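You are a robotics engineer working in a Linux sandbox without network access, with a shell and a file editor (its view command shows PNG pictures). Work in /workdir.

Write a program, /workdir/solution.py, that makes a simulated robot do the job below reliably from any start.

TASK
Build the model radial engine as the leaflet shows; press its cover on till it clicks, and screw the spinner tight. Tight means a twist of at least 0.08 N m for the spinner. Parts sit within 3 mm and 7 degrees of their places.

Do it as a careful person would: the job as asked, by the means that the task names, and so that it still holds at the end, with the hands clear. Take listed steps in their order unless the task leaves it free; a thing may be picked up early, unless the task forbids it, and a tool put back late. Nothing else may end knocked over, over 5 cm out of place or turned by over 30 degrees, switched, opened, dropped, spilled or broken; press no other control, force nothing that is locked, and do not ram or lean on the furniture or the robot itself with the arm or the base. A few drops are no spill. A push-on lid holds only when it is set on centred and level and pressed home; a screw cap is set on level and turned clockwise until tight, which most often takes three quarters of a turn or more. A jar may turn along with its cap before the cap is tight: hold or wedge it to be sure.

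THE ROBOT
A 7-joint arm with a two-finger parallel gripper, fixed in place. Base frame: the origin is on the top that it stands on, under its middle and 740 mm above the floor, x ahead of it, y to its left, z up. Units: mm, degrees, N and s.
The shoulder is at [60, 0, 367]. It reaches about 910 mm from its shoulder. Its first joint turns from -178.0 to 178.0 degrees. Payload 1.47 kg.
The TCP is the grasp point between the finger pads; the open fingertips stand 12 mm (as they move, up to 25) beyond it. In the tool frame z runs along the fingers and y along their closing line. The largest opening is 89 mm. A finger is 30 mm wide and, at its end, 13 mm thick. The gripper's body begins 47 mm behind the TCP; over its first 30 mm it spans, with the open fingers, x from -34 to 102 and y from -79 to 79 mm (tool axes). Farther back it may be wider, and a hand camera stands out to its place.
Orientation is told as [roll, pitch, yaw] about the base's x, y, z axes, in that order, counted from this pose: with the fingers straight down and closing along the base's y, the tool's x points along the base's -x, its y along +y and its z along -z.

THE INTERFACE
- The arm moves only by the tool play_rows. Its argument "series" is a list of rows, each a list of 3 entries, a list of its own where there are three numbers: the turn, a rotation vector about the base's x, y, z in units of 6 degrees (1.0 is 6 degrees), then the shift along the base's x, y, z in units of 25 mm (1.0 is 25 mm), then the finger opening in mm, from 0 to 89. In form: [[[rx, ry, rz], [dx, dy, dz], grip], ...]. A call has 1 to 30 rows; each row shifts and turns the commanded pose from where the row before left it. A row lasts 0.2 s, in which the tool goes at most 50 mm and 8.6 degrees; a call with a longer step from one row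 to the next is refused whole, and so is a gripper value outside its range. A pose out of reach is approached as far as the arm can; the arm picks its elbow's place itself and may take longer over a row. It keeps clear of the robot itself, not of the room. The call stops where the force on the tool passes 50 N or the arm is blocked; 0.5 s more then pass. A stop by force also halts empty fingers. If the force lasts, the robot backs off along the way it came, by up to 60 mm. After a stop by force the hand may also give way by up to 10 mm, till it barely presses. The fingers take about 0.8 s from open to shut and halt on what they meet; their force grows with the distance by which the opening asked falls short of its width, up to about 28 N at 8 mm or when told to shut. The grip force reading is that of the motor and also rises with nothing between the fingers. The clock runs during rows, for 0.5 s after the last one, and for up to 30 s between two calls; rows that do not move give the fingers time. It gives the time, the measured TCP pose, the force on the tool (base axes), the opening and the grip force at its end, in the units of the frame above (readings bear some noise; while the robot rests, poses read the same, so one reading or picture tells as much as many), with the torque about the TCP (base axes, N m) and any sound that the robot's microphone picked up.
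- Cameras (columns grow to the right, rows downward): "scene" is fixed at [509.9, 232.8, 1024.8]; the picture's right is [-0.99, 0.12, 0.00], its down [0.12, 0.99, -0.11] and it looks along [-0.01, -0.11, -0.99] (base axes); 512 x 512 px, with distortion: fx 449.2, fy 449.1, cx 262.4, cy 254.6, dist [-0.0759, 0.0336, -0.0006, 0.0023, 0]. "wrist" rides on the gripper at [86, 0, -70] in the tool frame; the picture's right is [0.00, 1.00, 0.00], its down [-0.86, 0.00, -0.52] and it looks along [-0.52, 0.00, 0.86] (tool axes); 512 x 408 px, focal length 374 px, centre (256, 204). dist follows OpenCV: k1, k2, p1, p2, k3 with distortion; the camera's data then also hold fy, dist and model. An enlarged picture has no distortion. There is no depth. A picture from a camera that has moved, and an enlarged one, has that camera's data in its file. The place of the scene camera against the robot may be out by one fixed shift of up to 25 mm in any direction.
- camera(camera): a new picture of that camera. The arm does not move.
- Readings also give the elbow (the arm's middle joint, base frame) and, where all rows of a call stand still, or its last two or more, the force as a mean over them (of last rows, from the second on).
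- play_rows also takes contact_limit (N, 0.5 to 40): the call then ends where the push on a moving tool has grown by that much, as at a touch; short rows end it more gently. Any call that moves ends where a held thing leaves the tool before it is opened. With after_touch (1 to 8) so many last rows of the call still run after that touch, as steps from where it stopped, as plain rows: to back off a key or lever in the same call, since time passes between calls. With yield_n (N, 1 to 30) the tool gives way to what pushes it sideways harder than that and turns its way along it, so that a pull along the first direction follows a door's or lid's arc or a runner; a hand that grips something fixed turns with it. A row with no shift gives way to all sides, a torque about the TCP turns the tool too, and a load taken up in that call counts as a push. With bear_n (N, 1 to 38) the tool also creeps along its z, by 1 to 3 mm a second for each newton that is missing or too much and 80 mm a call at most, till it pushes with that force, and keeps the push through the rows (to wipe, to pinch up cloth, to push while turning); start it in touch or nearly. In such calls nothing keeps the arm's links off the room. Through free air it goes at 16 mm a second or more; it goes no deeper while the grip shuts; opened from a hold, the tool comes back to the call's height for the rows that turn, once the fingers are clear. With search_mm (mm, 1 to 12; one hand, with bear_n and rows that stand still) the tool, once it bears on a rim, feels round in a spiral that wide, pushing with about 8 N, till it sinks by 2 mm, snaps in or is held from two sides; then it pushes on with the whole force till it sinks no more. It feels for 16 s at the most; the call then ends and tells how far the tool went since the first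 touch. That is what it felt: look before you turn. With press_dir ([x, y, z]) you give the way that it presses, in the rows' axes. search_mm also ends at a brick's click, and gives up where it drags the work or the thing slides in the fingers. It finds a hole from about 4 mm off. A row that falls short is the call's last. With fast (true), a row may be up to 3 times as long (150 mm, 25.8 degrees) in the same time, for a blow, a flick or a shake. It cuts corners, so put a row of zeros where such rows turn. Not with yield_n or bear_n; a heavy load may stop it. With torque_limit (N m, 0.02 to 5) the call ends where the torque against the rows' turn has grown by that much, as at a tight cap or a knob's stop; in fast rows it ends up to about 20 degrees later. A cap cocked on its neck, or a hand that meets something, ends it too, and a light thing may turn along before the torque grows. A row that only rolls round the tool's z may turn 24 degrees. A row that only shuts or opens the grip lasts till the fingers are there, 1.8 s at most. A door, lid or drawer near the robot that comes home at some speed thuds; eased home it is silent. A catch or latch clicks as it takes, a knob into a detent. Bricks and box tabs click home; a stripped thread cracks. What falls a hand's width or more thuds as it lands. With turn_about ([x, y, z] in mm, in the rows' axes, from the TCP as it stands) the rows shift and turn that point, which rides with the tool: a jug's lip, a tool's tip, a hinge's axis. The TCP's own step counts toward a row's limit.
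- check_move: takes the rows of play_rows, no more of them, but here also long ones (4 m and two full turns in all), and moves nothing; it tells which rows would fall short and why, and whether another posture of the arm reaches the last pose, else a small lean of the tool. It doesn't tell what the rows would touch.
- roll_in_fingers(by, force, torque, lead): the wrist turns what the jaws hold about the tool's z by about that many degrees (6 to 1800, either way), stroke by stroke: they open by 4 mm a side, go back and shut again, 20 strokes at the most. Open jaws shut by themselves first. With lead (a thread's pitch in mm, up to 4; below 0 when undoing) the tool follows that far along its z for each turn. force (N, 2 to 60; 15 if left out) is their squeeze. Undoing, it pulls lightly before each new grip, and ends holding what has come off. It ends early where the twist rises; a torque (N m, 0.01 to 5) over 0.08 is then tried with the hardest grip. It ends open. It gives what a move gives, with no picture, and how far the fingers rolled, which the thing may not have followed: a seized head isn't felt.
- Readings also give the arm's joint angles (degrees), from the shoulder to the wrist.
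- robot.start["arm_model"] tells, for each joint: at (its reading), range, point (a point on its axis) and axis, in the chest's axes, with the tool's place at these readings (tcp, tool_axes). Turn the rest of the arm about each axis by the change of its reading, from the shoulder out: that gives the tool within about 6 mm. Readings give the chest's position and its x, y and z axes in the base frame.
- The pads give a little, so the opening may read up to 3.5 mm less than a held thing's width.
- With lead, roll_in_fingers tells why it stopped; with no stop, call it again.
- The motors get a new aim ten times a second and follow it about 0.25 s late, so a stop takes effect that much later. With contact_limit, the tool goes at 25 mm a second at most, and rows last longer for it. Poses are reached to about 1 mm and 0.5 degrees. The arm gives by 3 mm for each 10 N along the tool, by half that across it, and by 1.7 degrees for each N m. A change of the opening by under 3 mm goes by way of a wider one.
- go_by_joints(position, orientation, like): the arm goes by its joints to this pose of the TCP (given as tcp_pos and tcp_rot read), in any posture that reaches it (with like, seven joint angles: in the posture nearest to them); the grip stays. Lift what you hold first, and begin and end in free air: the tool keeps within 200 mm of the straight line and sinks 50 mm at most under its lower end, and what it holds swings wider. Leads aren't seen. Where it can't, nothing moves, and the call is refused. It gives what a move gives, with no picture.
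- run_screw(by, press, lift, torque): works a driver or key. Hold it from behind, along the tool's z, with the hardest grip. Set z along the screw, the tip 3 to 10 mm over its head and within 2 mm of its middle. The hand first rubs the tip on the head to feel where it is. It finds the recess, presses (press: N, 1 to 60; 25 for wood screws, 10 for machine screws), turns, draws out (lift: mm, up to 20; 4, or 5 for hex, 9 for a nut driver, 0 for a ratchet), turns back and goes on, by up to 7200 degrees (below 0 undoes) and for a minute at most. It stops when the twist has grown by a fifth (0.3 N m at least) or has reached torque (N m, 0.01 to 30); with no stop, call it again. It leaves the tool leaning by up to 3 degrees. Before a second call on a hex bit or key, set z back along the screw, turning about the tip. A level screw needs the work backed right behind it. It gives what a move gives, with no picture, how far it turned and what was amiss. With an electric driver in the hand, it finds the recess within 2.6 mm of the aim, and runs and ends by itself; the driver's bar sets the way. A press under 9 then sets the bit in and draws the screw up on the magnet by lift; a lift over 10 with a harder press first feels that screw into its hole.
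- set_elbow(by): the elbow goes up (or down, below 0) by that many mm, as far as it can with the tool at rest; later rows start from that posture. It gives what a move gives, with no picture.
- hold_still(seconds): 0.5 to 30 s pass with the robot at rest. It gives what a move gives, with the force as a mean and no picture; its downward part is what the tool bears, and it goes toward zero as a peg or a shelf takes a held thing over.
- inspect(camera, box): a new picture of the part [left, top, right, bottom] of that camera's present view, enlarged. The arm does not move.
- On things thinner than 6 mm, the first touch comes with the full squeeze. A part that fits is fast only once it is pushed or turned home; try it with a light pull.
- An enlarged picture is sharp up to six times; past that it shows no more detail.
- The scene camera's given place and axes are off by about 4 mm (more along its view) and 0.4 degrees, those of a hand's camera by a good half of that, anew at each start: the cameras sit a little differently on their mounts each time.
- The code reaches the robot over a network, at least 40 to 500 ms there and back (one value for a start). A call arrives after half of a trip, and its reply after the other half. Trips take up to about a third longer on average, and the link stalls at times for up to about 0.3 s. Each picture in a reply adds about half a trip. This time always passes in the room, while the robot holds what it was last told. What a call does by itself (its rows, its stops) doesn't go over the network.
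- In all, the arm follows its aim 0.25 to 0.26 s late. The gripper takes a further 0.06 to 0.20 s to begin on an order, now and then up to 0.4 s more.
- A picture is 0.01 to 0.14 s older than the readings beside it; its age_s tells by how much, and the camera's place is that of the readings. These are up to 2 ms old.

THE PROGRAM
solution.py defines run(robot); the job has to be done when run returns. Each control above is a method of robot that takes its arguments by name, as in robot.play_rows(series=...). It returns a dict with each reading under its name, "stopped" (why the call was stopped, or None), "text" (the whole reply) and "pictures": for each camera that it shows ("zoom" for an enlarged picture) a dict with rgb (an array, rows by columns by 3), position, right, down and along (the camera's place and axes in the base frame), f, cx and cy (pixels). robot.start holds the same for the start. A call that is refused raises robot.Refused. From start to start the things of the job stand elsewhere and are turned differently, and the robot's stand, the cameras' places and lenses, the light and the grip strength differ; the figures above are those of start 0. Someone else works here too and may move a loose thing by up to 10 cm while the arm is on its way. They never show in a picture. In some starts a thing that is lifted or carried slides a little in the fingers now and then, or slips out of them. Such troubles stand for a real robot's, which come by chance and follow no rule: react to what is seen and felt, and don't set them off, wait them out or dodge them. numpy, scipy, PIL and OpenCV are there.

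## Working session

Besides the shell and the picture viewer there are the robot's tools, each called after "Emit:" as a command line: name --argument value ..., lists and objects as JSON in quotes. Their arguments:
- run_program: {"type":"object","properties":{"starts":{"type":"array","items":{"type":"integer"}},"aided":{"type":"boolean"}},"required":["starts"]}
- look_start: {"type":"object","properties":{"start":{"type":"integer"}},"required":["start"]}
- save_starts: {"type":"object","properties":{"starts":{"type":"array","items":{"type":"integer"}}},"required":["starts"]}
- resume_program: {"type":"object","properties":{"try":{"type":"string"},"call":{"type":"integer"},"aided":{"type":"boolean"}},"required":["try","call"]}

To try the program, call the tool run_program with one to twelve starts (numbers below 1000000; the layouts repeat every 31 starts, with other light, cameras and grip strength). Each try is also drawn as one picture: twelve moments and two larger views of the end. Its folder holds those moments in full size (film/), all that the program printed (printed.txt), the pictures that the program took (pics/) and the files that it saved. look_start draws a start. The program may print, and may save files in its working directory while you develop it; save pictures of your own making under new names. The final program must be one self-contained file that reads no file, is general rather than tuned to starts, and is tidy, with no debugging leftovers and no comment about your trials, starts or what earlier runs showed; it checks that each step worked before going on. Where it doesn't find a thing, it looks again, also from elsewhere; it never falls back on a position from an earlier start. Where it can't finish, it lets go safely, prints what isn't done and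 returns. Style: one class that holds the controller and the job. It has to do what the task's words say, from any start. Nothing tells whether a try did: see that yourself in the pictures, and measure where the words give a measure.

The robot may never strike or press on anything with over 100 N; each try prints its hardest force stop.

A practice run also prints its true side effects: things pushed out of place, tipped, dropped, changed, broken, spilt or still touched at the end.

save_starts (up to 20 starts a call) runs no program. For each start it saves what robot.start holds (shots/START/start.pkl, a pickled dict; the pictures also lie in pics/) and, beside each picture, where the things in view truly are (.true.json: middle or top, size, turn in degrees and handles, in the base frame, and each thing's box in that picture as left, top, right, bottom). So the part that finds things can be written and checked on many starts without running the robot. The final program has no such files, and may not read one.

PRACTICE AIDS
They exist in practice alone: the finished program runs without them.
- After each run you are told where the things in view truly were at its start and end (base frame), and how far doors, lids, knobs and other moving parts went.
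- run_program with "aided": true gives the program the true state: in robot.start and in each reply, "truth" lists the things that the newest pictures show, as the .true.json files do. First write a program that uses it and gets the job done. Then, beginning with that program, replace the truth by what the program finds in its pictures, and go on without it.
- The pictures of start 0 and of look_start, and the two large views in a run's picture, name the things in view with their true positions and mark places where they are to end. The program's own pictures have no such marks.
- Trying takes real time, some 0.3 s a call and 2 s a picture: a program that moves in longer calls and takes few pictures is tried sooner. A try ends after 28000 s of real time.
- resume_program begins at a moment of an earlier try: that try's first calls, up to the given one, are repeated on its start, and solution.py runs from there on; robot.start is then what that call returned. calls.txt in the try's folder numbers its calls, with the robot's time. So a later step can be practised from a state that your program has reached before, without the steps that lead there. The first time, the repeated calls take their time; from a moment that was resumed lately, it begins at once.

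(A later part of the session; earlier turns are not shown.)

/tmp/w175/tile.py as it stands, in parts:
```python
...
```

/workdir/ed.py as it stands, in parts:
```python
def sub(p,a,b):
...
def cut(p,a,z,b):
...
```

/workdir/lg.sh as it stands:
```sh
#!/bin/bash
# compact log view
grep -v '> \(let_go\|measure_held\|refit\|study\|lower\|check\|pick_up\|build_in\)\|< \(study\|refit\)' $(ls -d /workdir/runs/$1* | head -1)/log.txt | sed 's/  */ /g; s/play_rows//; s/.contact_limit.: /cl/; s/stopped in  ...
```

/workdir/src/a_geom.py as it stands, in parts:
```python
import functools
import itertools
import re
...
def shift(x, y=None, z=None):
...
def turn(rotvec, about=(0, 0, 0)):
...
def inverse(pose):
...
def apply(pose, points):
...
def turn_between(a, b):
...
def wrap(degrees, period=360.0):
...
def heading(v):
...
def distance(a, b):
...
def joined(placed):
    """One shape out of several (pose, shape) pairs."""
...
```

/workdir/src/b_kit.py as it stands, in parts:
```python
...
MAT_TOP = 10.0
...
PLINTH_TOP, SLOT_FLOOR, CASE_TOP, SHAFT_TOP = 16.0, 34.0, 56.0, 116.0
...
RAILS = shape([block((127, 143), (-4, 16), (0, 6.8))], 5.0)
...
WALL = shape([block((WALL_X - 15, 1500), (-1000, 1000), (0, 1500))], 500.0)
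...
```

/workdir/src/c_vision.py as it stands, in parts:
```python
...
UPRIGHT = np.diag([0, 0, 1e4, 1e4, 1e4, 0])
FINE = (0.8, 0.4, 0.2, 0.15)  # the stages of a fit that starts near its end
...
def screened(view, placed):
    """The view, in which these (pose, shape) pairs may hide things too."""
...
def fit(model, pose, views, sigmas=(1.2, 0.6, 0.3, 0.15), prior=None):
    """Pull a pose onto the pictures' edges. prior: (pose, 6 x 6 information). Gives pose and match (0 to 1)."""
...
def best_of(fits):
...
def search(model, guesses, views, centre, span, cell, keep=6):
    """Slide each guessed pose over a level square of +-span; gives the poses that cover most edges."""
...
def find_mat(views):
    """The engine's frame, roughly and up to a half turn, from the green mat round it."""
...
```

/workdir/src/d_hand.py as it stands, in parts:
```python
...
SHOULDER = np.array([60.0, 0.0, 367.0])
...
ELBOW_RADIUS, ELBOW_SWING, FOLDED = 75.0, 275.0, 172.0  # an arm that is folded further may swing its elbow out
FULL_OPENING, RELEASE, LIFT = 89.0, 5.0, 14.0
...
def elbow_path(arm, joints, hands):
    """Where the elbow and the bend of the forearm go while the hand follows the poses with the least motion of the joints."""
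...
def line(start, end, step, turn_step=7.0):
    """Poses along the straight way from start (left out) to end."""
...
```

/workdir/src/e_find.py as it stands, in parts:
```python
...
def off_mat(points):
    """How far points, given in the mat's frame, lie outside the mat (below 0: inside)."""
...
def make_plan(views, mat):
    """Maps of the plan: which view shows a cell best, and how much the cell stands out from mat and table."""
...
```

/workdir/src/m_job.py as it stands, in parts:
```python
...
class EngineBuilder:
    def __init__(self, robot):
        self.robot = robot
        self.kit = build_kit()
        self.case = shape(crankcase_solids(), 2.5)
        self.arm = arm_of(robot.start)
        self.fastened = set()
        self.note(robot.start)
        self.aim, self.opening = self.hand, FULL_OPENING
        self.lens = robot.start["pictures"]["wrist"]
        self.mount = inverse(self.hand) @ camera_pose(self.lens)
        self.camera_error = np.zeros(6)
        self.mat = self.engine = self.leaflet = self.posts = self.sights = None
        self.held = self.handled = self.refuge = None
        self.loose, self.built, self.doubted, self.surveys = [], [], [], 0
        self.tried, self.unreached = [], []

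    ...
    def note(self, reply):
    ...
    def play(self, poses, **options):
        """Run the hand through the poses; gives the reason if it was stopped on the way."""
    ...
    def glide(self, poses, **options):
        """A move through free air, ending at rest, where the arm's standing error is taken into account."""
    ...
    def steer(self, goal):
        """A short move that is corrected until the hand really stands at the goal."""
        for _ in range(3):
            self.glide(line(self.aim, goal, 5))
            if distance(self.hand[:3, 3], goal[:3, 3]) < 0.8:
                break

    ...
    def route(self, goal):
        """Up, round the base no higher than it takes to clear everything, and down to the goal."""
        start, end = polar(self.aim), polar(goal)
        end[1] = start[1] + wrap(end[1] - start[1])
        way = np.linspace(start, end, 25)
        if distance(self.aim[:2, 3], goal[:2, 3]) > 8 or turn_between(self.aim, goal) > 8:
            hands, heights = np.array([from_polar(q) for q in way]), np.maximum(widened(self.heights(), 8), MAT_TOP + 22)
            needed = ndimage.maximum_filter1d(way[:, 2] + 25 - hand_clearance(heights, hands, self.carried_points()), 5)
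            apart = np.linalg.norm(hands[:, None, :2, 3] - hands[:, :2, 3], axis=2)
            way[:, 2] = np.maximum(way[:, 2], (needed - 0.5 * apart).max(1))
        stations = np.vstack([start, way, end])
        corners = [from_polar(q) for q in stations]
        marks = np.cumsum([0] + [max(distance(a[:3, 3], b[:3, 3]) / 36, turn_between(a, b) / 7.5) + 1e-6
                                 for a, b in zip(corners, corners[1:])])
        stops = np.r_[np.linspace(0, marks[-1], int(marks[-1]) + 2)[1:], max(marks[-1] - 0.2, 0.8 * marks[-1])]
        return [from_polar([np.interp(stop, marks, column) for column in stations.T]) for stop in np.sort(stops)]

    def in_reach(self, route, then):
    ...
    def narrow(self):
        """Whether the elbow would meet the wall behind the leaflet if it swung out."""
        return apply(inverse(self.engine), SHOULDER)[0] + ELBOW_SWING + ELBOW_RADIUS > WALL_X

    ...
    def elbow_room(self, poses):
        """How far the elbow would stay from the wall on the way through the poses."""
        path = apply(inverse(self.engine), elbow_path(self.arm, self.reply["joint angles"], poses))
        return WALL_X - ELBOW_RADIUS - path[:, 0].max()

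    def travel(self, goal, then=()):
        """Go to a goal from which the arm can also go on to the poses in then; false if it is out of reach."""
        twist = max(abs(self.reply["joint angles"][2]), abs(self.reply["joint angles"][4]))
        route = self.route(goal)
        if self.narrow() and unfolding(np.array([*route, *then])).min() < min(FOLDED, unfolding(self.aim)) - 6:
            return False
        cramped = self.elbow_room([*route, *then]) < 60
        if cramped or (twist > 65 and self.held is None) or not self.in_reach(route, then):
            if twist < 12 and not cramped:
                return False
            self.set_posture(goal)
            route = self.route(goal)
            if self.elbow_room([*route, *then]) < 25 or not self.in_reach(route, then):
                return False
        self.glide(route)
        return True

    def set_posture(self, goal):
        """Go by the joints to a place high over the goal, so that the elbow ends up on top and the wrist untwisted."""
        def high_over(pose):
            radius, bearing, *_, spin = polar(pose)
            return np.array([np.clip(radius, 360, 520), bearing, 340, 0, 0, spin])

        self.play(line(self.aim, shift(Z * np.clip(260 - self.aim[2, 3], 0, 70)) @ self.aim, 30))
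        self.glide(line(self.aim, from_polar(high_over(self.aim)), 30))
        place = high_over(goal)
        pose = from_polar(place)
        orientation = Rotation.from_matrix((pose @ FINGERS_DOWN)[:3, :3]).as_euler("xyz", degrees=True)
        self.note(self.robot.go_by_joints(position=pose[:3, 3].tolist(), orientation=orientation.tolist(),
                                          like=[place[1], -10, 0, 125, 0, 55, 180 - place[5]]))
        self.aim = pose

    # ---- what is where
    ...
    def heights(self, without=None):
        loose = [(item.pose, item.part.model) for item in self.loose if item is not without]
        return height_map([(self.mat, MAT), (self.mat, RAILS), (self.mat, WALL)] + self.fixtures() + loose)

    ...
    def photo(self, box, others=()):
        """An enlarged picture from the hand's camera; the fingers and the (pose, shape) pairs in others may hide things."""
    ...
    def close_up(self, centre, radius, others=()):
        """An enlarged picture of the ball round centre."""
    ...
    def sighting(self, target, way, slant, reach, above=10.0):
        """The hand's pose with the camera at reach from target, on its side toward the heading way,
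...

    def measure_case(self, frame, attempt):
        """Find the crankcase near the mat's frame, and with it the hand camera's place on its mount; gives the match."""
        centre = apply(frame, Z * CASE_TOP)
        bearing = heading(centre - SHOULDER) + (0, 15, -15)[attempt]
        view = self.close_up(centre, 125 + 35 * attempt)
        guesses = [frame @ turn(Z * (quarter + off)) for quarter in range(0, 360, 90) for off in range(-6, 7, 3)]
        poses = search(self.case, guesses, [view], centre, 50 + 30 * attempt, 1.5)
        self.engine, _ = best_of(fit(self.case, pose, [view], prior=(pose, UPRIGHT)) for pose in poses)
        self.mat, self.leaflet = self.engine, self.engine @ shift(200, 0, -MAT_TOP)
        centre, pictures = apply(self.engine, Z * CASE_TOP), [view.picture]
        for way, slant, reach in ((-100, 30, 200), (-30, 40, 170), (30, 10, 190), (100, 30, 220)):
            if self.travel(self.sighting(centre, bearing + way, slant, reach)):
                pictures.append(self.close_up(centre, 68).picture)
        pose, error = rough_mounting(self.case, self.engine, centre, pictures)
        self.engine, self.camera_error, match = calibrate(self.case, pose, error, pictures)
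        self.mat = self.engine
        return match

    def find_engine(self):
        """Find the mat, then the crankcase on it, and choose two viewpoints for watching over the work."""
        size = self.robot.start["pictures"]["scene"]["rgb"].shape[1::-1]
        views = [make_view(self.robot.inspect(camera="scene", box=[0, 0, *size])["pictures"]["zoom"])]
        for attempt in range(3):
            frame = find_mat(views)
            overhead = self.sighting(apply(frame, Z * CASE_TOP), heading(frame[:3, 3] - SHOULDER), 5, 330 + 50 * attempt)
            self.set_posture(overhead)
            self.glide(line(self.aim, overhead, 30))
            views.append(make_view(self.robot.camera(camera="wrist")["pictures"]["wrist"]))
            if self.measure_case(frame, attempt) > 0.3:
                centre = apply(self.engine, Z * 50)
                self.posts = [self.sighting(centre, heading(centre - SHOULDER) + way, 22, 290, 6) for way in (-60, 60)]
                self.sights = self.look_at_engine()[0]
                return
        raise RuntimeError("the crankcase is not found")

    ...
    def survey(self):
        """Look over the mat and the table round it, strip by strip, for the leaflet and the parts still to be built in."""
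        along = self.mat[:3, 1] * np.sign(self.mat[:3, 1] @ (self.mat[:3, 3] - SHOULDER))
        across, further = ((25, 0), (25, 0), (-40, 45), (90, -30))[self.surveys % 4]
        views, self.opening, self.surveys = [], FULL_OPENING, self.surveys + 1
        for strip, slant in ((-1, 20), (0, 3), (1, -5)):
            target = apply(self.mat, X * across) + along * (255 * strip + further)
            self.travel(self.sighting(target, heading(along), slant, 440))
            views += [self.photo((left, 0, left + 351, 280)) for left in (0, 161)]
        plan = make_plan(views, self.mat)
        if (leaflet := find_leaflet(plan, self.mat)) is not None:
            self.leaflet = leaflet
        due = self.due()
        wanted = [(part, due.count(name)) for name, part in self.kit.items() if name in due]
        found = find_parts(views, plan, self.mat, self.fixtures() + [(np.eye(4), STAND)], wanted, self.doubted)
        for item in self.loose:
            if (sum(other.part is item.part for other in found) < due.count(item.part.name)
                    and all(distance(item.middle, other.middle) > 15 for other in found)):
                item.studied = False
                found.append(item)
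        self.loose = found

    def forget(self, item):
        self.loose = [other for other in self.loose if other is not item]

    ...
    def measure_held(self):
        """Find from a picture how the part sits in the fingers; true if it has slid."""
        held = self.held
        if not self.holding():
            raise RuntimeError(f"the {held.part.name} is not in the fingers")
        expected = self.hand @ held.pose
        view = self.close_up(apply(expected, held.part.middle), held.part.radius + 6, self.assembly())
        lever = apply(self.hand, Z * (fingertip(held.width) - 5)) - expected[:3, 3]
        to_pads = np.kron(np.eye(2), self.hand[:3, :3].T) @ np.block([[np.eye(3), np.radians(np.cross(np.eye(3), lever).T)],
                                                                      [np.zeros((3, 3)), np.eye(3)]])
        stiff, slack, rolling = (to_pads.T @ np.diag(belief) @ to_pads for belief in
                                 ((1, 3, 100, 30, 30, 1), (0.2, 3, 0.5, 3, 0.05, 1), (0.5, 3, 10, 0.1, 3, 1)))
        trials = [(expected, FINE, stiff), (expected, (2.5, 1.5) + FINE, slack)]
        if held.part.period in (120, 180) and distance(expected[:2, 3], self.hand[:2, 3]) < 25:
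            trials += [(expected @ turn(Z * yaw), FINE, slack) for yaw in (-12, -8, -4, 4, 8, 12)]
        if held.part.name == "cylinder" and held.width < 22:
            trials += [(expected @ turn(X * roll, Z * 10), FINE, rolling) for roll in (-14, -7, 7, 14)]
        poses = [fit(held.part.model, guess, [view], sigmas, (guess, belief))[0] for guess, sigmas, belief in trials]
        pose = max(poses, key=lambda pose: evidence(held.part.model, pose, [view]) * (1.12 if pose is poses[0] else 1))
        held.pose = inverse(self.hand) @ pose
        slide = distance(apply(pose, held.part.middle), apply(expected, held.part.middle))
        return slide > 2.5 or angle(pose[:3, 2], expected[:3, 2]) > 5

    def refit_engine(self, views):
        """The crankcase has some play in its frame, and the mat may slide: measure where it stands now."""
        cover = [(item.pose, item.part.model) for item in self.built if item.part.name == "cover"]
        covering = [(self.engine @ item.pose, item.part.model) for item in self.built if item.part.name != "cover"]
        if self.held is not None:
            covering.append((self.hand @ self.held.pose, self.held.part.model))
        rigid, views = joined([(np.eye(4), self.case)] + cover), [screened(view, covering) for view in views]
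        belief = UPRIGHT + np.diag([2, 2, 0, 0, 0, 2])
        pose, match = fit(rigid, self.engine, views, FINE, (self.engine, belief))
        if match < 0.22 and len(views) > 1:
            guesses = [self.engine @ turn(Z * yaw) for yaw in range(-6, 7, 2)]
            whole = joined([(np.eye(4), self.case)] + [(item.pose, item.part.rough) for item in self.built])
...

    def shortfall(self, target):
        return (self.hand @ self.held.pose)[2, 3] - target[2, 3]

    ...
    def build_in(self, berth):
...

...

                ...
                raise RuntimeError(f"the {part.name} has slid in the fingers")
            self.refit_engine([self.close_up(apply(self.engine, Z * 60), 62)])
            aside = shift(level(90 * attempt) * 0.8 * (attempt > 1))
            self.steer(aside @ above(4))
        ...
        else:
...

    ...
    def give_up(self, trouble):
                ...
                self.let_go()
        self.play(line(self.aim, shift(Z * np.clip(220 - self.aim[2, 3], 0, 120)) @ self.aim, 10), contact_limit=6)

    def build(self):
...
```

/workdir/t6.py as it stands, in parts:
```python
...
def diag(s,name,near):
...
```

```bash
cd /workdir && ./lg.sh 044_start161 200 | awk -F'[][ ]+' '$2>=672 && $2<=705' | cut -c1-200;  ./lg.sh 044_start170 200 | awk -F'[][ ]+' '$2>=50 && $2<=75'| cut -c1-200; ./lg.sh 044_start190 200 | awk -F'[][ ]+' '$2>=405 && $2<=460'| cut -c1-200; cat src/f_grasp.py
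```

```text
[683 1254.3] hub p 432,80 t6 m79; spinn 362,340 t2 m66
[689 1266.6] locate hub plate [431.59 81.32 16.69] yaw -2.7 tilt 1.3 m 0.57 off [-0.34 0.93 -0.15] sunk -6.38 green 0.07
[689 1266.6] plan plan hub plate seat cost 0.9 (0.9) w25.8 o11 [380. 12. 43. -0. -1. 150.] [422. 31. 136. -0. -0. 179.] tcp [0. 0. 26.1] t1.5
[692 1271.7] fit go_in 1 d [0.19 -0.42 -0.02] [0.08 -0.11 0.] m 0.62
[692 1271.7] fit go_in 3 d [-0.04 -0.15 -0.26] [0.03 -0.1 -0.01] m 0.51
[695 1278.4]  2 {} | p [432.0, 81.2, 42.7] F [0.6, 0.4, 0.4] w 25.2 mean force: [-0.14, -0.05, -0.07]
[696 1280.9] picked w 25.2 [7 11 5 149 -3 19 32]
[699 1284.0] hfit [-0.71 -0.33 0.52] [-0.7 1.49 -0.02] 0.38 [70, 81]
[700 1284.0] fit refit_engine 1 d [-0.13 -0.24 -0.] [-0. 0. 0.69] m 0.41
[704 1290.7]  14 {cl6} | STOP7 p [422.8, 221.5, 151.0] F [0.3, 0.2, 0.9] w 25.2 
[705 1291.9]  3 {} | p [422.5, 221.0, 150.9] F [0.9, 1.1, 3.1] w 25.2 mean force: [0.56, 1.09, 3.45]
[61 101.5] exhau 677,139 t1 m75; ignit 827,243 t14 m65; prope 270,75 t1 m74; housi 735,239 t1 m64; spinn 379,4 t2 m73; cover 477,291 t1 m60; cylin 354,97 t5 m44; cylin 599,37 t1 m41; cylin 318,242 t4 
[67 131.0] locate exhaust ring [676.92 139.52 9.92] yaw 4.2 tilt 0.3 m 0.64 off [-0.26 0.45 0.42] sunk 0.28 green 0.0
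[67 131.0] plan plan exhaust ring seat cost 0.4 (0.3) w14.0 o11 [570. 14. 37. -0. -0. 171.] [432. 23. 53. -0. 0. 157.] tcp [63. 0. 27.] t1.6
[70 135.7] fit go_in 1 d [0.01 -0.02 -0.1] [0.1 -0.04 -0.02] m 0.73
[70 135.7] fit go_in 3 d [-0.01 -0. -0.25] [0. 0.03 0.] m 0.66
[73 142.4]  2 {} | p [614.1, 136.3, 37.1] F [0.3, 0.1, -0.2] w 14.0 mean force: [-0.15, -0.05, -0.23]
[74 144.8] picked w 14.0 [-9 42 26 102 -26 42 27]
[405 728.0] hfit [-0.22 -0.65 -0.09] [0.01 0.19 -0.55] 0.44 [305, 317, 265, 270, 270, 277, 271, 258]
[406 728.0] fit refit_engine 1 d [-0.82 -0.63 0.] [0. 0. -0.12] m 0.36
[409 733.4]  10 {cl6} | STOP6 p [466.3, 268.8, 96.9] F [0.2, -0.9, 0.5] w 75.2 
[410 734.6]  3 {} | p [466.5, 268.6, 97.0] F [-0.5, 0.4, 3.4] w 75.2 mean force: [-0.46, 0.21, 3.74]
[411 736.2]  5 {} | p [466.2, 268.8, 96.7] F [-0.9, -1.2, 3.9] w 75.2 mean force: [-1.16, -0.53, 4.07]
[412 737.8]  5 {} | p [465.6, 268.4, 96.4] F [-2.1, -0.7, 5.4] w 75.2 mean force: [-1.44, -0.59, 4.62]
[413 739.4]  5 {} | p [465.4, 268.7, 96.3] F [-2.4, -0.8, 4.3] w 75.2 mean force: [-1.72, -0.2, 4.64]
[414 741.0]  5 {} | p [464.1, 268.0, 96.4] F [-0.9, -0.5, 3.8] w 75.2 mean force: [-0.98, -0.44, 4.06]
[415 742.6]  5 {} | p [462.6, 267.7, 95.5] F [-2.0, -1.0, 3.5] w 75.2 mean force: [-1.79, -0.7, 3.78]
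[416 743.8]  3 {} | p [463.0, 267.9, 95.5] F [-0.7, -0.9, 3.3] w 75.2 mean force: [-1.39, -0.64, 3.58]
[417 745.5]  5 {} | p [462.1, 267.0, 95.6] F [-2.4, -0.8, 3.9] w 75.2 mean force: [-1.2, -1.36, 3.77]
[418 747.0]  5 {} | p [461.0, 266.4, 95.0] F [-0.9, -0.1, 3.8] w 75.2 mean force: [-1.21, -1.25, 3.99]
[419 748.7]  5 {} | p [460.2, 265.6, 94.5] F [-0.8, -0.9, 4.0] w 75.2 mean force: [0.09, -0.77, 2.89]
[420 750.3]  5 {} | p [459.8, 265.2, 93.7] F [-1.8, -1.8, 3.9] w 75.2 mean force: [-1.22, -1.5, 3.49]
[421 751.5]  3 {} | p [459.9, 265.2, 93.7] F [-2.2, -1.9, 6.7] w 75.2 mean force: [-2.59, -2.15, 6.51]
[422 753.1]  5 {} | p [459.1, 264.9, 93.4] F [-1.8, -0.6, 5.5] w 75.2 mean force: [-1.49, -0.59, 4.89]
[423 754.7]  5 {} | p [457.7, 264.4, 93.7] F [-2.8, 0.0, 4.7] w 75.2 mean force: [-2.09, 0.32, 5.27]
[424 756.3]  5 {} | p [457.1, 264.5, 93.6] F [-1.4, -0.8, 4.7] w 75.2 mean force: [-1.21, -0.88, 4.61]
[425 757.9]  5 {} | p [457.4, 263.7, 94.6] F [1.5, 1.7, 2.7] w 75.2 mean force: [-0.47, 0.02, 5.35]
[426 759.5]  5 {} | p [457.7, 263.3, 94.7] F [-0.7, -0.4, 5.2] w 75.1 mean force: [-1.24, -0.16, 4.89]
[426 759.5] < lower_onto 6.579476095104027
[428 761.3] NOTE slid measure_held True
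[428 761.3] hfit [2.33 0.81 0.71] [2.34 -5.24 -0.33] 0.15 [101, 162, 124, 134, 133, 117, 127, 121]
[428 761.3] !! build_in RuntimeError('the ignition ring has slid in the fingers') w 75.1 [466.9, 267.3, 104.5]
[428 761.3] > recover
[429 764.3] > put_down
[429 764.3] > stage 
[432 768.4] NOTE slid measure_held True
[432 768.4] hfit [-1.49 -1.16 0.28] [4.14 -3.74 -1.48] 0.22 [156, 325, 182, 187, 198, 183, 184, 185]
[433 774.2]  15 {cl6} | p [225.0, 352.9, 30.3] F [0.2, 0.3, 1.5] w 75.1 
[433 774.2] < lower_onto 0.6813931731992824
[442 784.0] locate ignition ring [225.89 352.37 10.88] yaw 29.7 tilt 0.1 m 0.55 off [2.14 -1.29 0.87] sunk -0.81 green 0.0
[442 784.0] tumbled: same
[442 784.0] plan plan ignition ring seat cost 0.0 (0.0) w76.0 o11 [389. 65. 29. -0. -0. 185.] [490. 33. 86. 0. -0. 186.] tcp [0. 0. 18.3] t0.2
[442 784.0] > set_posture 
[445 819.5] go_by_joints 0 | p [226.1, 352.1, 340.2] F [-0.1, -0.8, -0.1] w 88.7 
[448 822.1] fit go_in 1 d [0.03 0.18 -0.05] [-0.14 -0.07 0.06] m 0.59
[448 822.1] fit go_in 3 d [0. 0.03 -0.11] [-0.14 0.03 -0.01] m 0.55
[451 829.1]  2 {} | p [226.2, 352.2, 28.8] F [0.6, 0.0, 1.0] w 75.6 mean force: [0.08, -0.15, 0.24]
[452 831.5] picked w 75.6 [61 16 4 145 -3 18 -3]
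[455 834.8] hfit [-0.34 -0.28 0.13] [-0.13 0.2 -0.24] 0.42 [278, 293, 241, 255, 252, 258, 247, 245]
[456 834.8] fit refit_engine 1 d [0.46 0.06 0.] [-0. 0. -0.02] m 0.31
[458 840.8]  9 {cl6} | STOP9 p [470.4, 270.2, 87.3] F [0.2, -0.3, 1.0] w 75.6 
[459 842.0]  3 {} | p [470.3, 270.4, 87.3] F [2.0, 1.2, 3.4] w 75.6 mean force: [1.26, 1.11, 2.89]
[459 842.0] < lower_onto 1.2886004909035051
# ---------------------------------------------------------------- choosing grasps


def pinch(centre, yaws, width, depths, cost=0.0, offsets=(0, -5, 5, -9, 9), roll=0):
    """Ways to pinch a part at centre, along its y turned by each yaw. depths: how far the fingertips may reach past
    centre, best first; offsets: where centre may lie across the pads."""
    return [Record(frame=shift(centre) @ turn(Z * yaw) @ turn(X * roll), width=width, depths=depths, offsets=offsets, cost=cost)
            for yaw in yaws]


def pinches_of(name):
    """The pinches of a part, leaving out those that its symmetry repeats."""
    both = (0, 180)

    def wall(outside, height, width, depths, offsets=(0,)):
        return [p for a in range(0, 180, 15)
                for p in pinch(level(a) * (outside - width / 2) + Z * height, (a - 90, a + 90), width, depths, 1.0, offsets)]

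    def toothed(width):
        faces = [p for roll in (90, -90) for p in pinch(Z * 5, (0,), 10.0, (width / 2 - 2, 2), 1.0, roll=roll)]
        return pinch(Z * 5, (0,), width, (3.3, 1.8, 0.7, -0.4), offsets=(0, -5, 5, -9, 9, -12, 12)) + faces

    if name == "exhaust ring":
        return (pinch((57, 0, 6), both, 14.0, (4.3, 2.8, 1.3), 0.0, (-6, 6, -9, 9, 0)) + wall(45.85, 6, 11.3, (4.3, 2.8, 1.3))
                + wall(45.85, 7, 9.8, (4, 2.5), (-11, 11, -12.5, 12.5)))
    if name == "ignition ring":
        return (pinch(Z * 4, range(-50, 51, 10), 76.0, (2.6, 1.4, 0.4), offsets=(0, -5, 5, -9, 9, -12, 12))
                + pinch((47, 0, 6), both, 13.0, (4.3, 2.8, 1.3), 0.8, (-8, 8, -11, 11)) + wall(38, 4.5, 9.2, (2.6, 1.4))
                + wall(38, 5.5, 5.6, (3, 2), (-12, 12, -13, 13)))
    if name == "cylinder":
        barrel = [p for yaw, cost in ((0, 0.0), (180, 0.4))
                  for p in pinch((5, 0, 10), (yaw,), 19.9, (7, 5.5, 4, 2.5), cost, (0, -3, 3, -7, 7))]
        return (barrel + pinch((16, 0, 11), both, 19.9, (5, 2.5), 2.0, (-9, 9))
                + pinch((-15.6, 0, 13), both, 21.9, (8, 5), 3.0, (0, -6, 6, -10, 10))
                + pinch((0.2, 0, 13), (90, 270), 54.4, (10, 7, 4, 1), 1.0, (0, -4, 4, -8, 8))
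                + [p for y in (-6, 6) for p in pinch((0.2, y, 15), (90, 270), 54.4, (6, 3), 2.5, (-9, 9, -11.5, 11.5))]
                + [p for roll in (90, -90) for p in pinch((5, 0, 10.5), both, 21.0, (7, 4, 2), 1.5, (0, -5, 5, -9, 9), roll)])
    if name == "cover":
        return (pinch(Z * 6, range(0, 120, 15), 59.7, (2.7, 1.5, 0.3))
                + pinch((PIN_CIRCLE, 0, 17), range(0, 360, 30), 5.1, (5, 3), 2.0, (0, -9, 9)))
    if name == "housing":
        return pinch(Z * 7, (0,), 58.8, (4.5, 3, 1.5, 0))
    if name == "propeller":
        blade = [p for x in (45, 58) for p in pinch((x, 0, 5.8), both, 22.2, (4.5, 3.2), x / 20, (0,))]
        return pinch(Z * 5.5, (0, -12, 12), 23.9, (3.8, 2.3, 0.8)) + blade
    if name == "hub plate":
        return pinch(Z * 2, (0,), 25.8, (3.6, 2.4, 1.2))
    if name == "spinner":
        return pinch(Z * 7, (0,), 25.9, (5.3, 3.8, 2.3, -1), offsets=(0, -5, 5, -9, 9, -12, 12))
    return toothed(14.1 if name == "small gear" else 18.9)


def grasps_of(name, model):
    """A part's grasps in which the fingers meet it only at the pinch: the hand's pose in the part's frame, the width
    between the pads, a cost, and whether the grasp is firm enough for building the part in."""
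    found = []
    pitches = np.array([turn(Y * pitch) @ FINGERS_DOWN for pitch in range(0, 360, 10)])
    for way in pinches_of(name):
        for (rank, depth), (order, offset) in itertools.product(enumerate(way.depths), enumerate(way.offsets)):
            poses = way.frame @ pitches @ shift(-offset, 0, depth - fingertip(way.width))
            x, y, z = np.moveaxis(spread(np.linalg.inv(poses), model.points), -1, 0)
            fouling = (abs(x) < 16) & (z < fingertip(way.width) + 0.8) & (abs(abs(y) - way.width / 2 - 9.7) < 9.2)
            fouling |= (abs(x) < 30) & (z < -44)
            cost = way.cost + 0.25 * rank + 0.3 * ((order + 1) // 2)
            found += [(pose, way.width, cost, way.cost < 2) for pose in poses[~fouling.any(1)]]
    poses, widths, costs, firm = map(np.array, zip(*found))
    return Record(poses=poses, widths=widths, costs=costs, firm=firm)


def margin_maps(heights):
    return [widened(heights, by) for by in (1, 3, 6)]


def squeeze_cost(maps, hands, width, gap, overhang=False):
    """How hemmed in the hand is, with its fingers opened by gap; infinite where it would touch something."""
    points = hand_points(round(width), round(min(width + gap, FULL_OPENING)))
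    cost = np.where(clearance(maps[0], spread(hands, points[:240]), overhang) < 0.7, np.inf, 0.0)
    for heights, extra in zip(maps, (np.inf, 1.2, 0.3)):
        open_ = np.nonzero(cost < np.inf)[0]
        cost[open_] += np.where(hand_clearance(heights, hands[open_], points, overhang) < 0.7, extra, 0.0)
    return cost


def can_approach(part, pose, pick, room):
    """Gives the pick a place where the hand waits before it goes in along its fingers: clear of the robot's stand,
    also with the part. False if there is none."""
    shutting = hand_points(round(pick.width), round(pick.opening))
    points = np.vstack([shutting, apply(inverse(pick.hand) @ pose, part.rough.points)]) if pick.grasp is not None else shutting
    body = apply(pose, part.rough.points)
    on_engine = body[:, 2].min() > MAT_TOP + 9
    lifts = (max(LIFT, 4 + np.max(height_under(room.rest[1], body) - body[:, 2])),) if on_engine else (LIFT, 6, 2)
    for back, pick.lift in itertools.product((45, 70, 95, 120, 30), lifts):
        pick.hover = shift(Z * pick.lift) @ pick.hand @ shift(-Z * back)
        way = np.array(line(pick.hand @ shift(-Z * 8), pick.hover, 10) + [shift(Z * pick.lift) @ pick.hand])
        if (room.strain(way).max() < np.inf and hand_clearance(room.all[2], pick.hover, points) > 3
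                and hand_clearance(room.rest[0], way, shutting, True).min() > 0):
            return True
    return False


def picks(part, pose, room):
    """The grasps that the arm can take on a lying part, about cheapest first."""
    grasps = part.grasps
    hands = (pose @ part.turns[:, None] @ grasps.poses).reshape(-1, 4, 4)
    index = np.nonzero((hands[:, 2, 2] < -0.4) & (abs(hands[:, 2, 1]) < 0.6))[0]
    least = grasps.costs[index % len(grasps.costs)] + room.strain(hands[index])
    order = np.argsort(least)[:np.isfinite(least).sum()]
    for first in range(0, len(order), 60):
        batch, bound = index[order[first:first + 60]], least[order[first:first + 60]]
        styles, found = batch % len(grasps.costs), []
        for width in np.unique(grasps.widths[styles]):
            same = np.nonzero(grasps.widths[styles] == width)[0]
            squeeze = np.array([squeeze_cost(room.rest, hands[batch[same]], width, gap, True) + extra
                                for gap, extra in ((11, 0), (6, 0.6), (3.5, 1.5))])
            found += [Record(style=styles[k], grasp=grasps.poses[styles[k]], hand=hands[batch[k]], width=width, least=bound[0],
                             opening=min(width + (11, 6, 3.5)[costs.argmin()], FULL_OPENING), cost=bound[k] + costs.min())
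                      for k, costs in zip(same, squeeze.T) if costs.min() < np.inf]
        yield from sorted(found, key=lambda pick: pick.cost)


def best_berth(berths, costs, pick, room, bound=np.inf):
    """The best of these poses for letting go of a part that is held as in pick, if it costs less than bound."""
    hands, best = berths @ pick.grasp, (bound, None)
    least = costs + room.strain(hands) + np.where(strain(shift(Z * 70) @ hands) < np.inf, 0, np.inf)
    order = np.argsort(least)
    for first in range(0, len(order), 24):
        batch = order[first:first + 24]
        batch = batch[least[batch] < best[0]]
        if not len(batch):
            break
        total = least[batch] + squeeze_cost(room.rest, hands[batch], pick.width, RELEASE)
        if total.min() < best[0]:
            best = (total.min(), berths[batch[total.argmin()]])
    return best if best[1] is not None else (np.inf, None)


def direct_plans(part, pose, seats, room):
    """Ways to take a lying part straight to one of its seats, the best first."""
    plans = []
    for pick in picks(part, pose, room) if pose[2, 2] > 0.3 else ():
        plans.sort(key=lambda plan: plan.cost)
        while plans and plans[0].cost <= pick.least + 0.2:
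            yield plans.pop(0)
        if not part.grasps.firm[pick.style]:
            continue
        if pick.style not in room.seating:
            room.seating[pick.style] = best_berth(seats.poses, seats.costs, pick, room)
        cost, seat = room.seating[pick.style]
        if seat is not None:
            plans.append(Record(pick=pick, berth=seat, action="seat", cost=pick.cost + 2 * cost))
    yield from sorted(plans, key=lambda plan: plan.cost)


def free_spots(part, heights, mat):
    """A few well separated places on the mat with most room round them, at an easy reach."""
    cells = apply(mat, PLAN[::4, ::4])
    room = 4 * ndimage.distance_transform_edt(height_under(heights, cells) < MAT_TOP + 1)
    reach = np.linalg.norm((cells - SHOULDER)[..., :2], axis=2)
    score = np.minimum(room - part.radius, 45) - 0.15 * np.maximum(abs(reach - 480) - 120, 0)
    score[(room < 12) | (off_mat(PLAN[::4, ::4]) > -min(part.radius, 35) - 15)] = -np.inf
    found = []
    while len(found) < 5 and score.max() > -np.inf:
        found.append(cells[np.unravel_index(score.argmax(), score.shape)])
        score[np.linalg.norm(cells - found[-1], axis=2) < 70] = -np.inf
    return found


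def staging_poses(part, rest, room, mat):
    """Poses (with a cost) in which a part lies on the mat in the way of rest, clear of everything."""
    lying = shift(-apply(rest, part.middle)) @ rest
    lying = shift(-Z * apply(lying, part.model.points)[:, 2].min()) @ lying
    places = free_spots(part, room.rest[0], mat)
    poses = np.array([shift(place) @ turn(Z * yaw) @ lying for place in places for yaw in range(0, 360, 15)]).reshape(-1, 4, 4)
    free = clearance(room.rest[2], spread(poses, part.rough.points)) > -0.5
    return poses[free], np.repeat(np.arange(len(places)) * 0.15, 24)[free]


def lyings_of(part, pose, room, mat):
    """The ways of lying on the mat that a part can be turned to from pose: (rest, its lean, poses, costs)."""
    leans, most = [(rest, angle(rest[:3, 2], Z)) for rest in part.rests], min(angle(pose[:3, 2], Z) + 40, 100)
    return [(rest, lean, *staging_poses(part, rest, room, mat)) for rest, lean in leans if lean < most]


def set_downs(part, pick, lyings, room, bound=np.inf):
    """Ways to set a held part down in the open. It may be let go tilted as long as it falls the right way."""
    axis = pick.grasp[:3, 1]
    for rest, lean, poses, costs in lyings:
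        if abs((rest[:3, :3] @ axis)[2]) > 0.15 or not len(poses):
            continue
        for tilt in np.arange(-3, 4) / 3 * (part.topple if lean < 1 or part.period else 10):
            tilted = turn(axis * tilt, part.middle)
            if (rest @ tilted @ pick.grasp)[2, 2] < -0.4:
                rise = apply(rest, part.model.points)[:, 2].min() - apply(rest @ tilted, part.model.points)[:, 2].min()
                extra = pick.cost + 3 + lean / 15 + (tilt / 20) ** 2 + max(rise - 12, 0)
                cost, berth = best_berth(shift(Z * rise) @ poses @ tilted, costs + extra, pick, room, bound)
                if berth is not None:
                    bound, settled = min(bound, cost + 0.5), shift(-Z * rise) @ berth @ inverse(tilted)
                    yield Record(pick=pick, berth=berth, action="stage", cost=cost, settled=settled)


def staging_plans(part, pose, seats, room, mat):
    """Ways to move a part into the open and nearer to upright, rated with the grasp that can follow."""
    lyings, plans, tried, bound = lyings_of(part, pose, room, mat), [], set(), np.inf
    for pick in picks(part, pose, room):
        if pick.least + 3 > bound:
            break
        if pick.style not in tried and can_approach(part, pose, pick, room):
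            tried.add(pick.style)
            plans += set_downs(part, pick, lyings, room, bound)
            bound = min([plan.cost + (0.5 if len(tried) > 8 else 3) for plan in plans] + [np.inf])
    plans = sorted(plans, key=lambda plan: plan.cost)
    for rank, plan in enumerate(plans):
        sequel = next(direct_plans(part, plan.settled, seats, room), None) if rank < 6 else None
        plan.cost += 6 if sequel is None else min(sequel.cost, 6)
    return plans


def plans_for(part, pose, seats, room, mat):
    """Ways to handle a lying part, the best first: straight to a seat, or by way of a better place on the mat."""
    direct = (plan for plan in direct_plans(part, pose, seats, room) if can_approach(part, pose, plan.pick, room))
    plan = next(direct, None)
    while plan is not None and plan.cost < 4:
        yield plan
        plan = next(direct, None)
    late = [plan] + list(itertools.islice(direct, 8)) if plan is not None else []
    yield from sorted(late + staging_plans(part, pose, seats, room, mat), key=lambda entry: entry.cost)


def skewed_plans(part, pose, seats, room, mat):
    """Ways to take a part askew, so that it turns as the fingers close, and to set it down in the open."""
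    for skew in (12, -12, 24, -24, 36, -36):
        for plan in staging_plans(part, turn(Z * skew, apply(pose, part.middle)) @ pose, seats, room, mat):
            pick = plan.pick
            x, y, z = apply(inverse(pick.hand) @ pose, part.model.points).T
            pick.opening = 5 + 2 * np.max(abs(y[(abs(x) < 17) & (z < fingertip(pick.width))]), initial=pick.width / 2)
            squeeze = squeeze_cost(room.rest, pick.hand[None], pick.width, pick.opening - pick.width, True)
            if pick.opening < FULL_OPENING and squeeze < np.inf:
                yield plan


def pushes(part, pose, room, mat):
    """Level moves that would bring a part to where it can be taken, the best first."""
    points, middle = apply(pose, part.rough.points), apply(pose, part.middle)
    climbs = off_mat(apply(inverse(mat), points)).min() < -2
    sliding = np.maximum(points, (-np.inf, -np.inf, MAT_TOP * climbs))
    moves = []
    for length, way in itertools.product((30, 55, 80), range(0, 360, 30)):
        step = level(way) * length
        if (clearance(room.rest[1], sliding + np.linspace(step / 5, step, 12)[:, None], True).min() > -1.5
                and off_mat(apply(inverse(mat), middle + step)) < max(off_mat(apply(inverse(mat), middle)) + 3, -12)):
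            pick = next(picks(part, shift(step + Z * 3 * climbs) @ pose, room), None)
            moves += [(pick.cost + length / 40, step)] if pick is not None else []
    return [step for _, step in sorted(moves, key=lambda move: move[0])]


def push_plans(part, pose, seats, room, mat):
    """Ways to push a part, with the fingers set down behind it, to where it can be taken. A push beside its middle
    turns it as well."""
    middle, alone = apply(pose, part.middle), widened(height_map([(pose, part.model)]), 1)
    steps, backs = pushes(part, pose, room, mat)[:5] + [X * 55], np.arange(part.radius + 50, -8, -1.5)
    for (opening, aside), step in itertools.product(((0, 0), (30, 0), (0, 0.4), (0, -0.4), (0, 0.8), (0, -0.8)), steps):
        fingers, beside = hand_points(opening, opening), middle + np.cross(Z, unit(step)) * aside * part.radius
        hands = np.array([shift(*beside[:2], height) @ turn(Z * (heading(step) + way)) @ turn(Y * lean) @ FINGERS_DOWN
                          @ shift(15 * np.sign(lean), 0, -fingertip(opening))
                          for height in (2.5, MAT_TOP + 2) for way in (0, 20, -20, 180, 160, 200)
                          for lean in range(-60, 61, 5)])
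        efforts = room.strain(shift(step / 2) @ hands)
        for hand in hands[np.argsort(efforts)[:np.isfinite(efforts).sum()]]:
            passing = apply(hand, fingers[:400]) - backs[:, None, None] * unit(step)
            gaps = np.min(passing[..., 2] - height_under(alone, passing), axis=1)
            touch = np.argmax(gaps < 0.5)
            pick = Record(hand=shift(-backs[touch - 1] * unit(step)) @ hand, width=opening, opening=opening, grasp=None)
            if touch < 1 or gaps[touch:touch + 7].min() > -3.5 or hand_clearance(room.rest[1], pick.hand, fingers, True) < 1:
                continue
            way = np.array(line(pick.hand, shift(step) @ pick.hand, 8))
            if (room.strain(way).max() < np.inf and hand_clearance(room.rest[1], way, fingers, True).min() > 1
                    and can_approach(part, pose, pick, Record(all=room.all, rest=room.all, strain=room.strain))):
                yield Record(pick=pick, action="push", step=step)
                break
```

```bash
cd /workdir && awk -F'[][ ]+' '$2>=663 && $2<=672' runs/044_start161/log.txt | cut -c1-250; sed -n 664,671p runs/044_start161/calls.txt; python3 tile.py /tmp/a.png 3 1 runs/044_start161/ov066[36]* runs/044_start161/ov069[2]*; cat lg.sh
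```

```text
[ 663 1225.0]      locate hub plate [426.89  85.35  17.1 ] yaw 15.9 tilt 1.0 m 0.57 off [0.09 0.7  0.23] sunk -6.88 green 0.0
[ 663 1225.0]    < study True
[ 663 1225.0]    plan plan hub plate seat cost 0.6 (0.6) w25.8 o11 [376.  13.  43.   1.  -1. 213.] [422.  31. 136.  -0.  -0. 179.] tcp [ 0.   0.  26.1] t1.0
[ 665 1229.2]    > pick_up hub plate 
[ 666 1229.2]      fit go_in 1 d [ 0.04 -0.18 -0.02] [0.15 0.01 0.01] m 0.63
[ 666 1229.2]      fit go_in 3 d [ 0.06 -0.08  0.06] [ 0.26 -0.34  0.01] m 0.56
[ 669 1240.5]      play_rows 2 {} |  p [427.5, 84.3, 46.1] F [-1.5, 0.8, 5.4] w 15.2 mean force: [-0.62, 0.71, 4.98]
[ 670 1242.4]      play_rows 2 {} |  p [427.3, 84.1, 46.2] F [0.0, 1.3, -0.2] w 36.5 mean force: [-0.24, -0.04, 0.07]
[ 670 1242.4]      !! pick_up RuntimeError('the fingers missed the hub plate') w 36.5 [427.3, 84.1, 46.2]
[ 670 1242.4]    > recover
[ 671 1245.0]      > survey
664 1227.1 s check_move
665 1229.2 s play_rows
666 1229.3 s inspect
667 1232.2 s play_rows
668 1234.6 s play_rows
669 1240.5 s play_rows
670 1242.4 s play_rows
671 1245.0 s play_rows
#!/bin/bash
# compact log view
grep -v '> \(let_go\|measure_held\|refit\|study\|lower\|check\|pick_up\|build_in\)\|< \(study\|refit\)' $(ls -d /workdir/runs/$1* | head -1)/log.txt | sed 's/  */ /g; s/play_rows//; s/.contact_limit.: /cl/; s/stopped in row \([0-9]*\): the force on the tool/STOP\1/; s/\[ /[/g; s/ \]/]/g' | cut -c1-${2:-230}
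```

View /tmp/a.png

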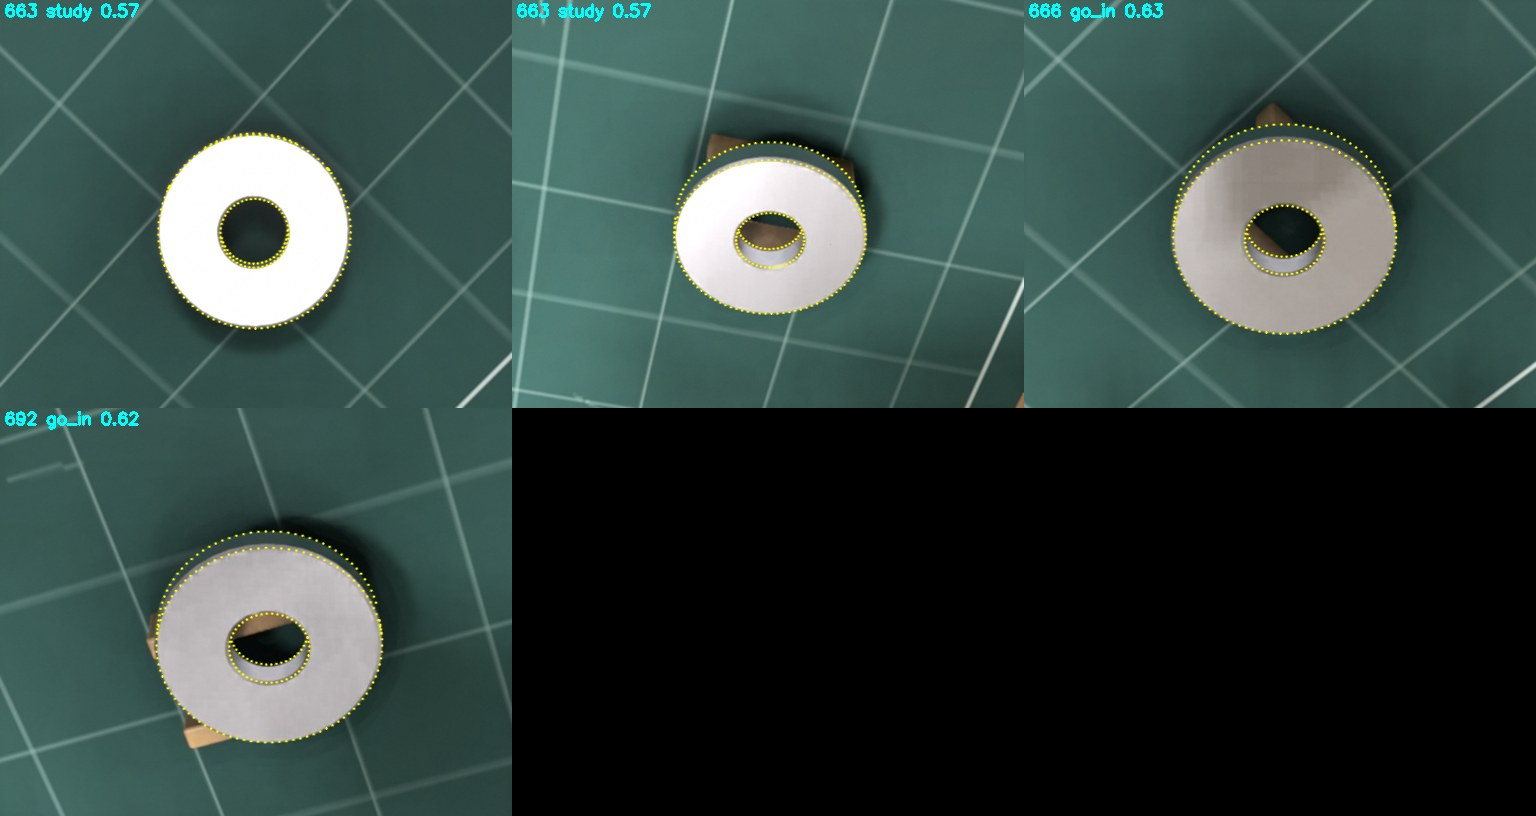

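```bash
cd /workdir && rm -rf /tmp/src_ctx10 && cp -r src /tmp/src_ctx10 && cat src/a_geom.py | sed -n 1,90p && cat > e1.py <<'E'
from ed import *
J='src/m_job.py'
sub(J,"self.mat = self.engine = self.leaflet = self.posts = self.sights = None","self.desk = self.mat = self.engine = self.leaflet = self.posts = self.sights = None")
sub(J,"""        stops = np.r_[np.linspace(0, marks[-1], int(marks[-1]) + 2)[1:], max(marks[-1] - 0.2, 0.8 * marks[-1])]
""","""        stops = np.r_[np.linspace(0, marks[-1], int(marks[-1]) + 2)[1:], max(marks[-1] - 0.2, 0.8 * marks[-1])]
        stops = stops if self.held is None else np.r_[stops, marks[-2]]
""")
sub(J,"return apply(inverse(self.engine), SHOULDER)[0] + ELBOW_SWING","return apply(inverse(self.desk), SHOULDER)[0] + ELBOW_SWING")
sub(J,"path = apply(inverse(self.engine), elbow_path(","path = apply(inverse(self.desk), elbow_path(")
sub(J,"""        \"\"\"Go to a goal from which the arm can also go on to the poses in then; false if it is out of reach.\"\"\"""",
"""        \"\"\"Go to a goal from which the arm can also go on to the poses in then; false if it is out of reach.
        With a part in the fingers, the way down to it ends at any touch.\"\"\"""")
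sub(J,"""        self.glide(route)
        return True
""","""        descent = [pose for pose in route if self.held is not None and distance(pose[:2, 3], goal[:2, 3]) < 0.1][1:]
        self.glide(route[:len(route) - len(descent)])
        self.play(descent, contact_limit=4)
        return True

    def rise(self, height, most, **options):
        self.play(line(self.aim, shift(Z * np.clip(height - self.aim[2, 3], 0, most)) @ self.aim, 20), **options)
""")
sub(J,"        self.play(line(self.aim, shift(Z * np.clip(260 - self.aim[2, 3], 0, 70)) @ self.aim, 30))\n","        self.rise(260, 70)\n")
sub(J,"        self.play(line(self.aim, shift(Z * np.clip(220 - self.aim[2, 3], 0, 120)) @ self.aim, 10), contact_limit=6)\n","        self.rise(220, 120, contact_limit=6)\n")
sub(J,"""        self.note(self.robot.go_by_joints(position=pose[:3, 3].tolist(), orientation=orientation.tolist(),
                                          like=[place[1], -10, 0, 125, 0, 55, 180 - place[5]]))
        self.aim = pose
""","""        with contextlib.suppress(self.robot.Refused):
            self.note(self.robot.go_by_joints(position=pose[:3, 3].tolist(), orientation=orientation.tolist(),
                                              like=[place[1], -10, 0, 125, 0, 55, 180 - place[5]]))
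            self.aim = pose
""")
sub(J,"(self.mat, RAILS), (self.mat, WALL)]","(self.mat, RAILS), (self.desk, WALL)]")
sub(J,"        self.mat, self.leaflet = self.engine, self.engine @ shift(200, 0, -MAT_TOP)\n","        self.desk, self.mat, self.leaflet = self.engine, self.engine, self.engine @ shift(200, 0, -MAT_TOP)\n")
sub(J,"        self.mat = self.engine\n        return match","        self.desk = self.mat = self.engine\n        return match")
sub(J,"""    def measure_case(self""","""    def overhead(self, frame, reach):
        return self.sighting(apply(frame, Z * CASE_TOP), heading(frame[:3, 3] - SHOULDER), 5, reach)

    def measure_case(self""")
sub(J,"overhead = self.sighting(apply(frame, Z * CASE_TOP), heading(frame[:3, 3] - SHOULDER), 5, 330 + 50 * attempt)","overhead = self.overhead(frame, 330 + 50 * attempt)")
sub(J,"""        plan = make_plan(views, self.mat)
""","""        self.follow_mat(views)
        plan = make_plan(views, self.mat)
""")
sub(J,"""        views, self.opening, self.surveys = [], FULL_OPENING, self.surveys + 1
""","""        self.rise(200, 70)
        views, self.opening, self.surveys = [], FULL_OPENING, self.surveys + 1
""")
sub(J,"""    def forget(self, item):""","""    def follow_mat(self, views):
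        \"\"\"If views from high up show that the mat has been moved, find the engine in its new place.\"\"\"
        frame = find_mat(views)
        yaw = wrap(heading(frame[:3, 0]) - heading(self.mat[:3, 0]), 180)
        if distance(frame[:3, 3], self.mat[:3, 3]) > 12 or abs(yaw) > 4.5:
            self.refit_engine(views, shift(frame[:3, 3] - self.mat[:3, 3]) @ self.mat @ turn(Z * yaw))

    def forget(self, item):""")
cut(J,"    def refit_engine(self, views):","    def shortfall(self",'''    def refit_engine(self, views, elsewhere=None):
        """The crankcase has some play in its frame, and the mat may slide: measure where it stands now, which may also
        be near the pose elsewhere. Gives the match."""
        cover = [(item.pose, item.part.model) for item in self.built if item.part.name == "cover"]
        rigid, belief = joined([(np.eye(4), self.case)] + cover), UPRIGHT + np.diag([2, 2, 0, 0, 0, 2])
        carried = [] if self.held is None else [(self.hand @ self.held.pose, self.held.part.model)]

        def fitted(guess, *sigmas):
            covering = [(guess @ item.pose, item.part.model) for item in self.built if item.part.name != "cover"]
            return fit(rigid, guess, [screened(view, covering + carried) for view in views], *sigmas, prior=(guess, belief))

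        pose, match = fitted(self.engine, FINE)
        if elsewhere is not None or (match < 0.22 and len(views) > 1):
            near = self.engine if elsewhere is None else elsewhere
            whole = joined([(np.eye(4), self.case)] + [(item.pose, item.part.rough) for item in self.built])
            poses = search(whole, [near @ turn(Z * yaw) for yaw in range(-6, 7, 2)], views, apply(near, Z * 40), 20, 1.0, 2)
            pose, match = best_of([(pose, 1.2 * match), *map(fitted, poses)])
        self.engine, motion = pose, pose @ inverse(self.mat)
        if distance(pose[:3, 3], self.mat[:3, 3]) > 4 or turn_between(pose, self.mat) > 3:
            for item in self.loose:
                if off_mat(apply(inverse(self.mat), item.middle)) < 0:
                    item.pose, item.middle, item.studied = motion @ item.pose, apply(motion, item.middle), False
            self.mat, self.posts = pose, [motion @ post for post in self.posts]
        return match

''')
sub(J,"""            self.refit_engine([self.close_up(apply(self.engine, Z * 60), 62)])
""","""            if self.refit_engine([self.close_up(apply(self.engine, Z * 60), 62)]) < 0.15:
                self.refuge = None
                self.rise(200, 120)
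                self.travel(self.overhead(self.mat, 400))
                self.follow_mat([self.photo((0, 0, 512, 408))])
                raise RuntimeError("the crankcase is not where it was")
""")
sub(J,"            self.glide(line(self.aim, goal, 5))\n","            self.glide(line(self.aim, goal, 5), contact_limit=6)\n")
sub(J,"""        if held.part.period in (120, 180) and distance""","""        if held.part.radius > 30:
            trials += [(shift(-Z * 6) @ expected, (1.5,) + FINE, slack)]
        if held.part.period in (120, 180) and distance""")
sub('src/a_geom.py',"import functools\n","import contextlib\nimport functools\n")
E
python3 e1.py && python3 lint.py; ./mk.sh && python3 -c "import solution"
```

```text
import functools
import itertools
import re
from types import SimpleNamespace as Record

import cv2
import numpy as np
from scipy import ndimage
from scipy.spatial import ConvexHull, cKDTree
from scipy.spatial.transform import Rotation

# ---------------------------------------------------------------- poses (4 x 4; mm, degrees)

X, Y, Z = np.eye(3)


def unit(v):
    v = np.asarray(v, float)
    return v / np.maximum(np.linalg.norm(v, axis=-1, keepdims=True), 1e-12)


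def shift(x, y=None, z=None):
    pose = np.eye(4)
    pose[:3, 3] = x if y is None else (x, y, z)
    return pose


def turn(rotvec, about=(0, 0, 0)):
    pose = np.eye(4)
    pose[:3, :3] = Rotation.from_rotvec(np.asarray(rotvec, float), degrees=True).as_matrix()
    pose[:3, 3] = about - pose[:3, :3] @ about
    return pose


def inverse(pose):
    out = np.eye(4)
    out[:3, :3] = pose[:3, :3].T
    out[:3, 3] = -pose[:3, :3].T @ pose[:3, 3]
    return out


def apply(pose, points):
    return np.asarray(points, float) @ pose[:3, :3].T + pose[:3, 3]


def rotvec_between(a, b):
    """The turn, about the base axes, that takes pose a to pose b."""
    return Rotation.from_matrix(b[:3, :3] @ a[:3, :3].T).as_rotvec(degrees=True)


def turn_between(a, b):
    return float(np.linalg.norm(rotvec_between(a, b)))


def swing(a, b):
    """The least turn that takes direction a to direction b."""
    axis = np.cross(a, b)
    return unit(axis) * np.degrees(np.arctan2(np.linalg.norm(axis), np.dot(a, b)))


def angle(a, b):
    return float(np.degrees(np.arccos(np.clip(np.dot(unit(a), unit(b)), -1, 1))))


def wrap(degrees, period=360.0):
    return (degrees + period / 2) % period - period / 2


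def heading(v):
    return float(np.degrees(np.arctan2(v[1], v[0])))


def level(degrees):
    return np.array([np.cos(np.radians(degrees)), np.sin(np.radians(degrees)), 0.0])


def distance(a, b):
    return float(np.linalg.norm(np.asarray(a, float) - b))


# ---------------------------------------------------------------- shapes


def convex(points):
    """A convex solid as (corners, outward triangles)."""
    points = np.asarray(points, float)
    hull = ConvexHull(points)
    faces = hull.simplices.copy()
    a, b, c = points[faces].transpose(1, 0, 2)
    inward = np.sum(np.cross(b - a, c - a) * hull.equations[:, :3], axis=1) < 0
unused def __getattr__
unused const _agreement
unused push_plans seats
1966 /workdir/solution.py
```

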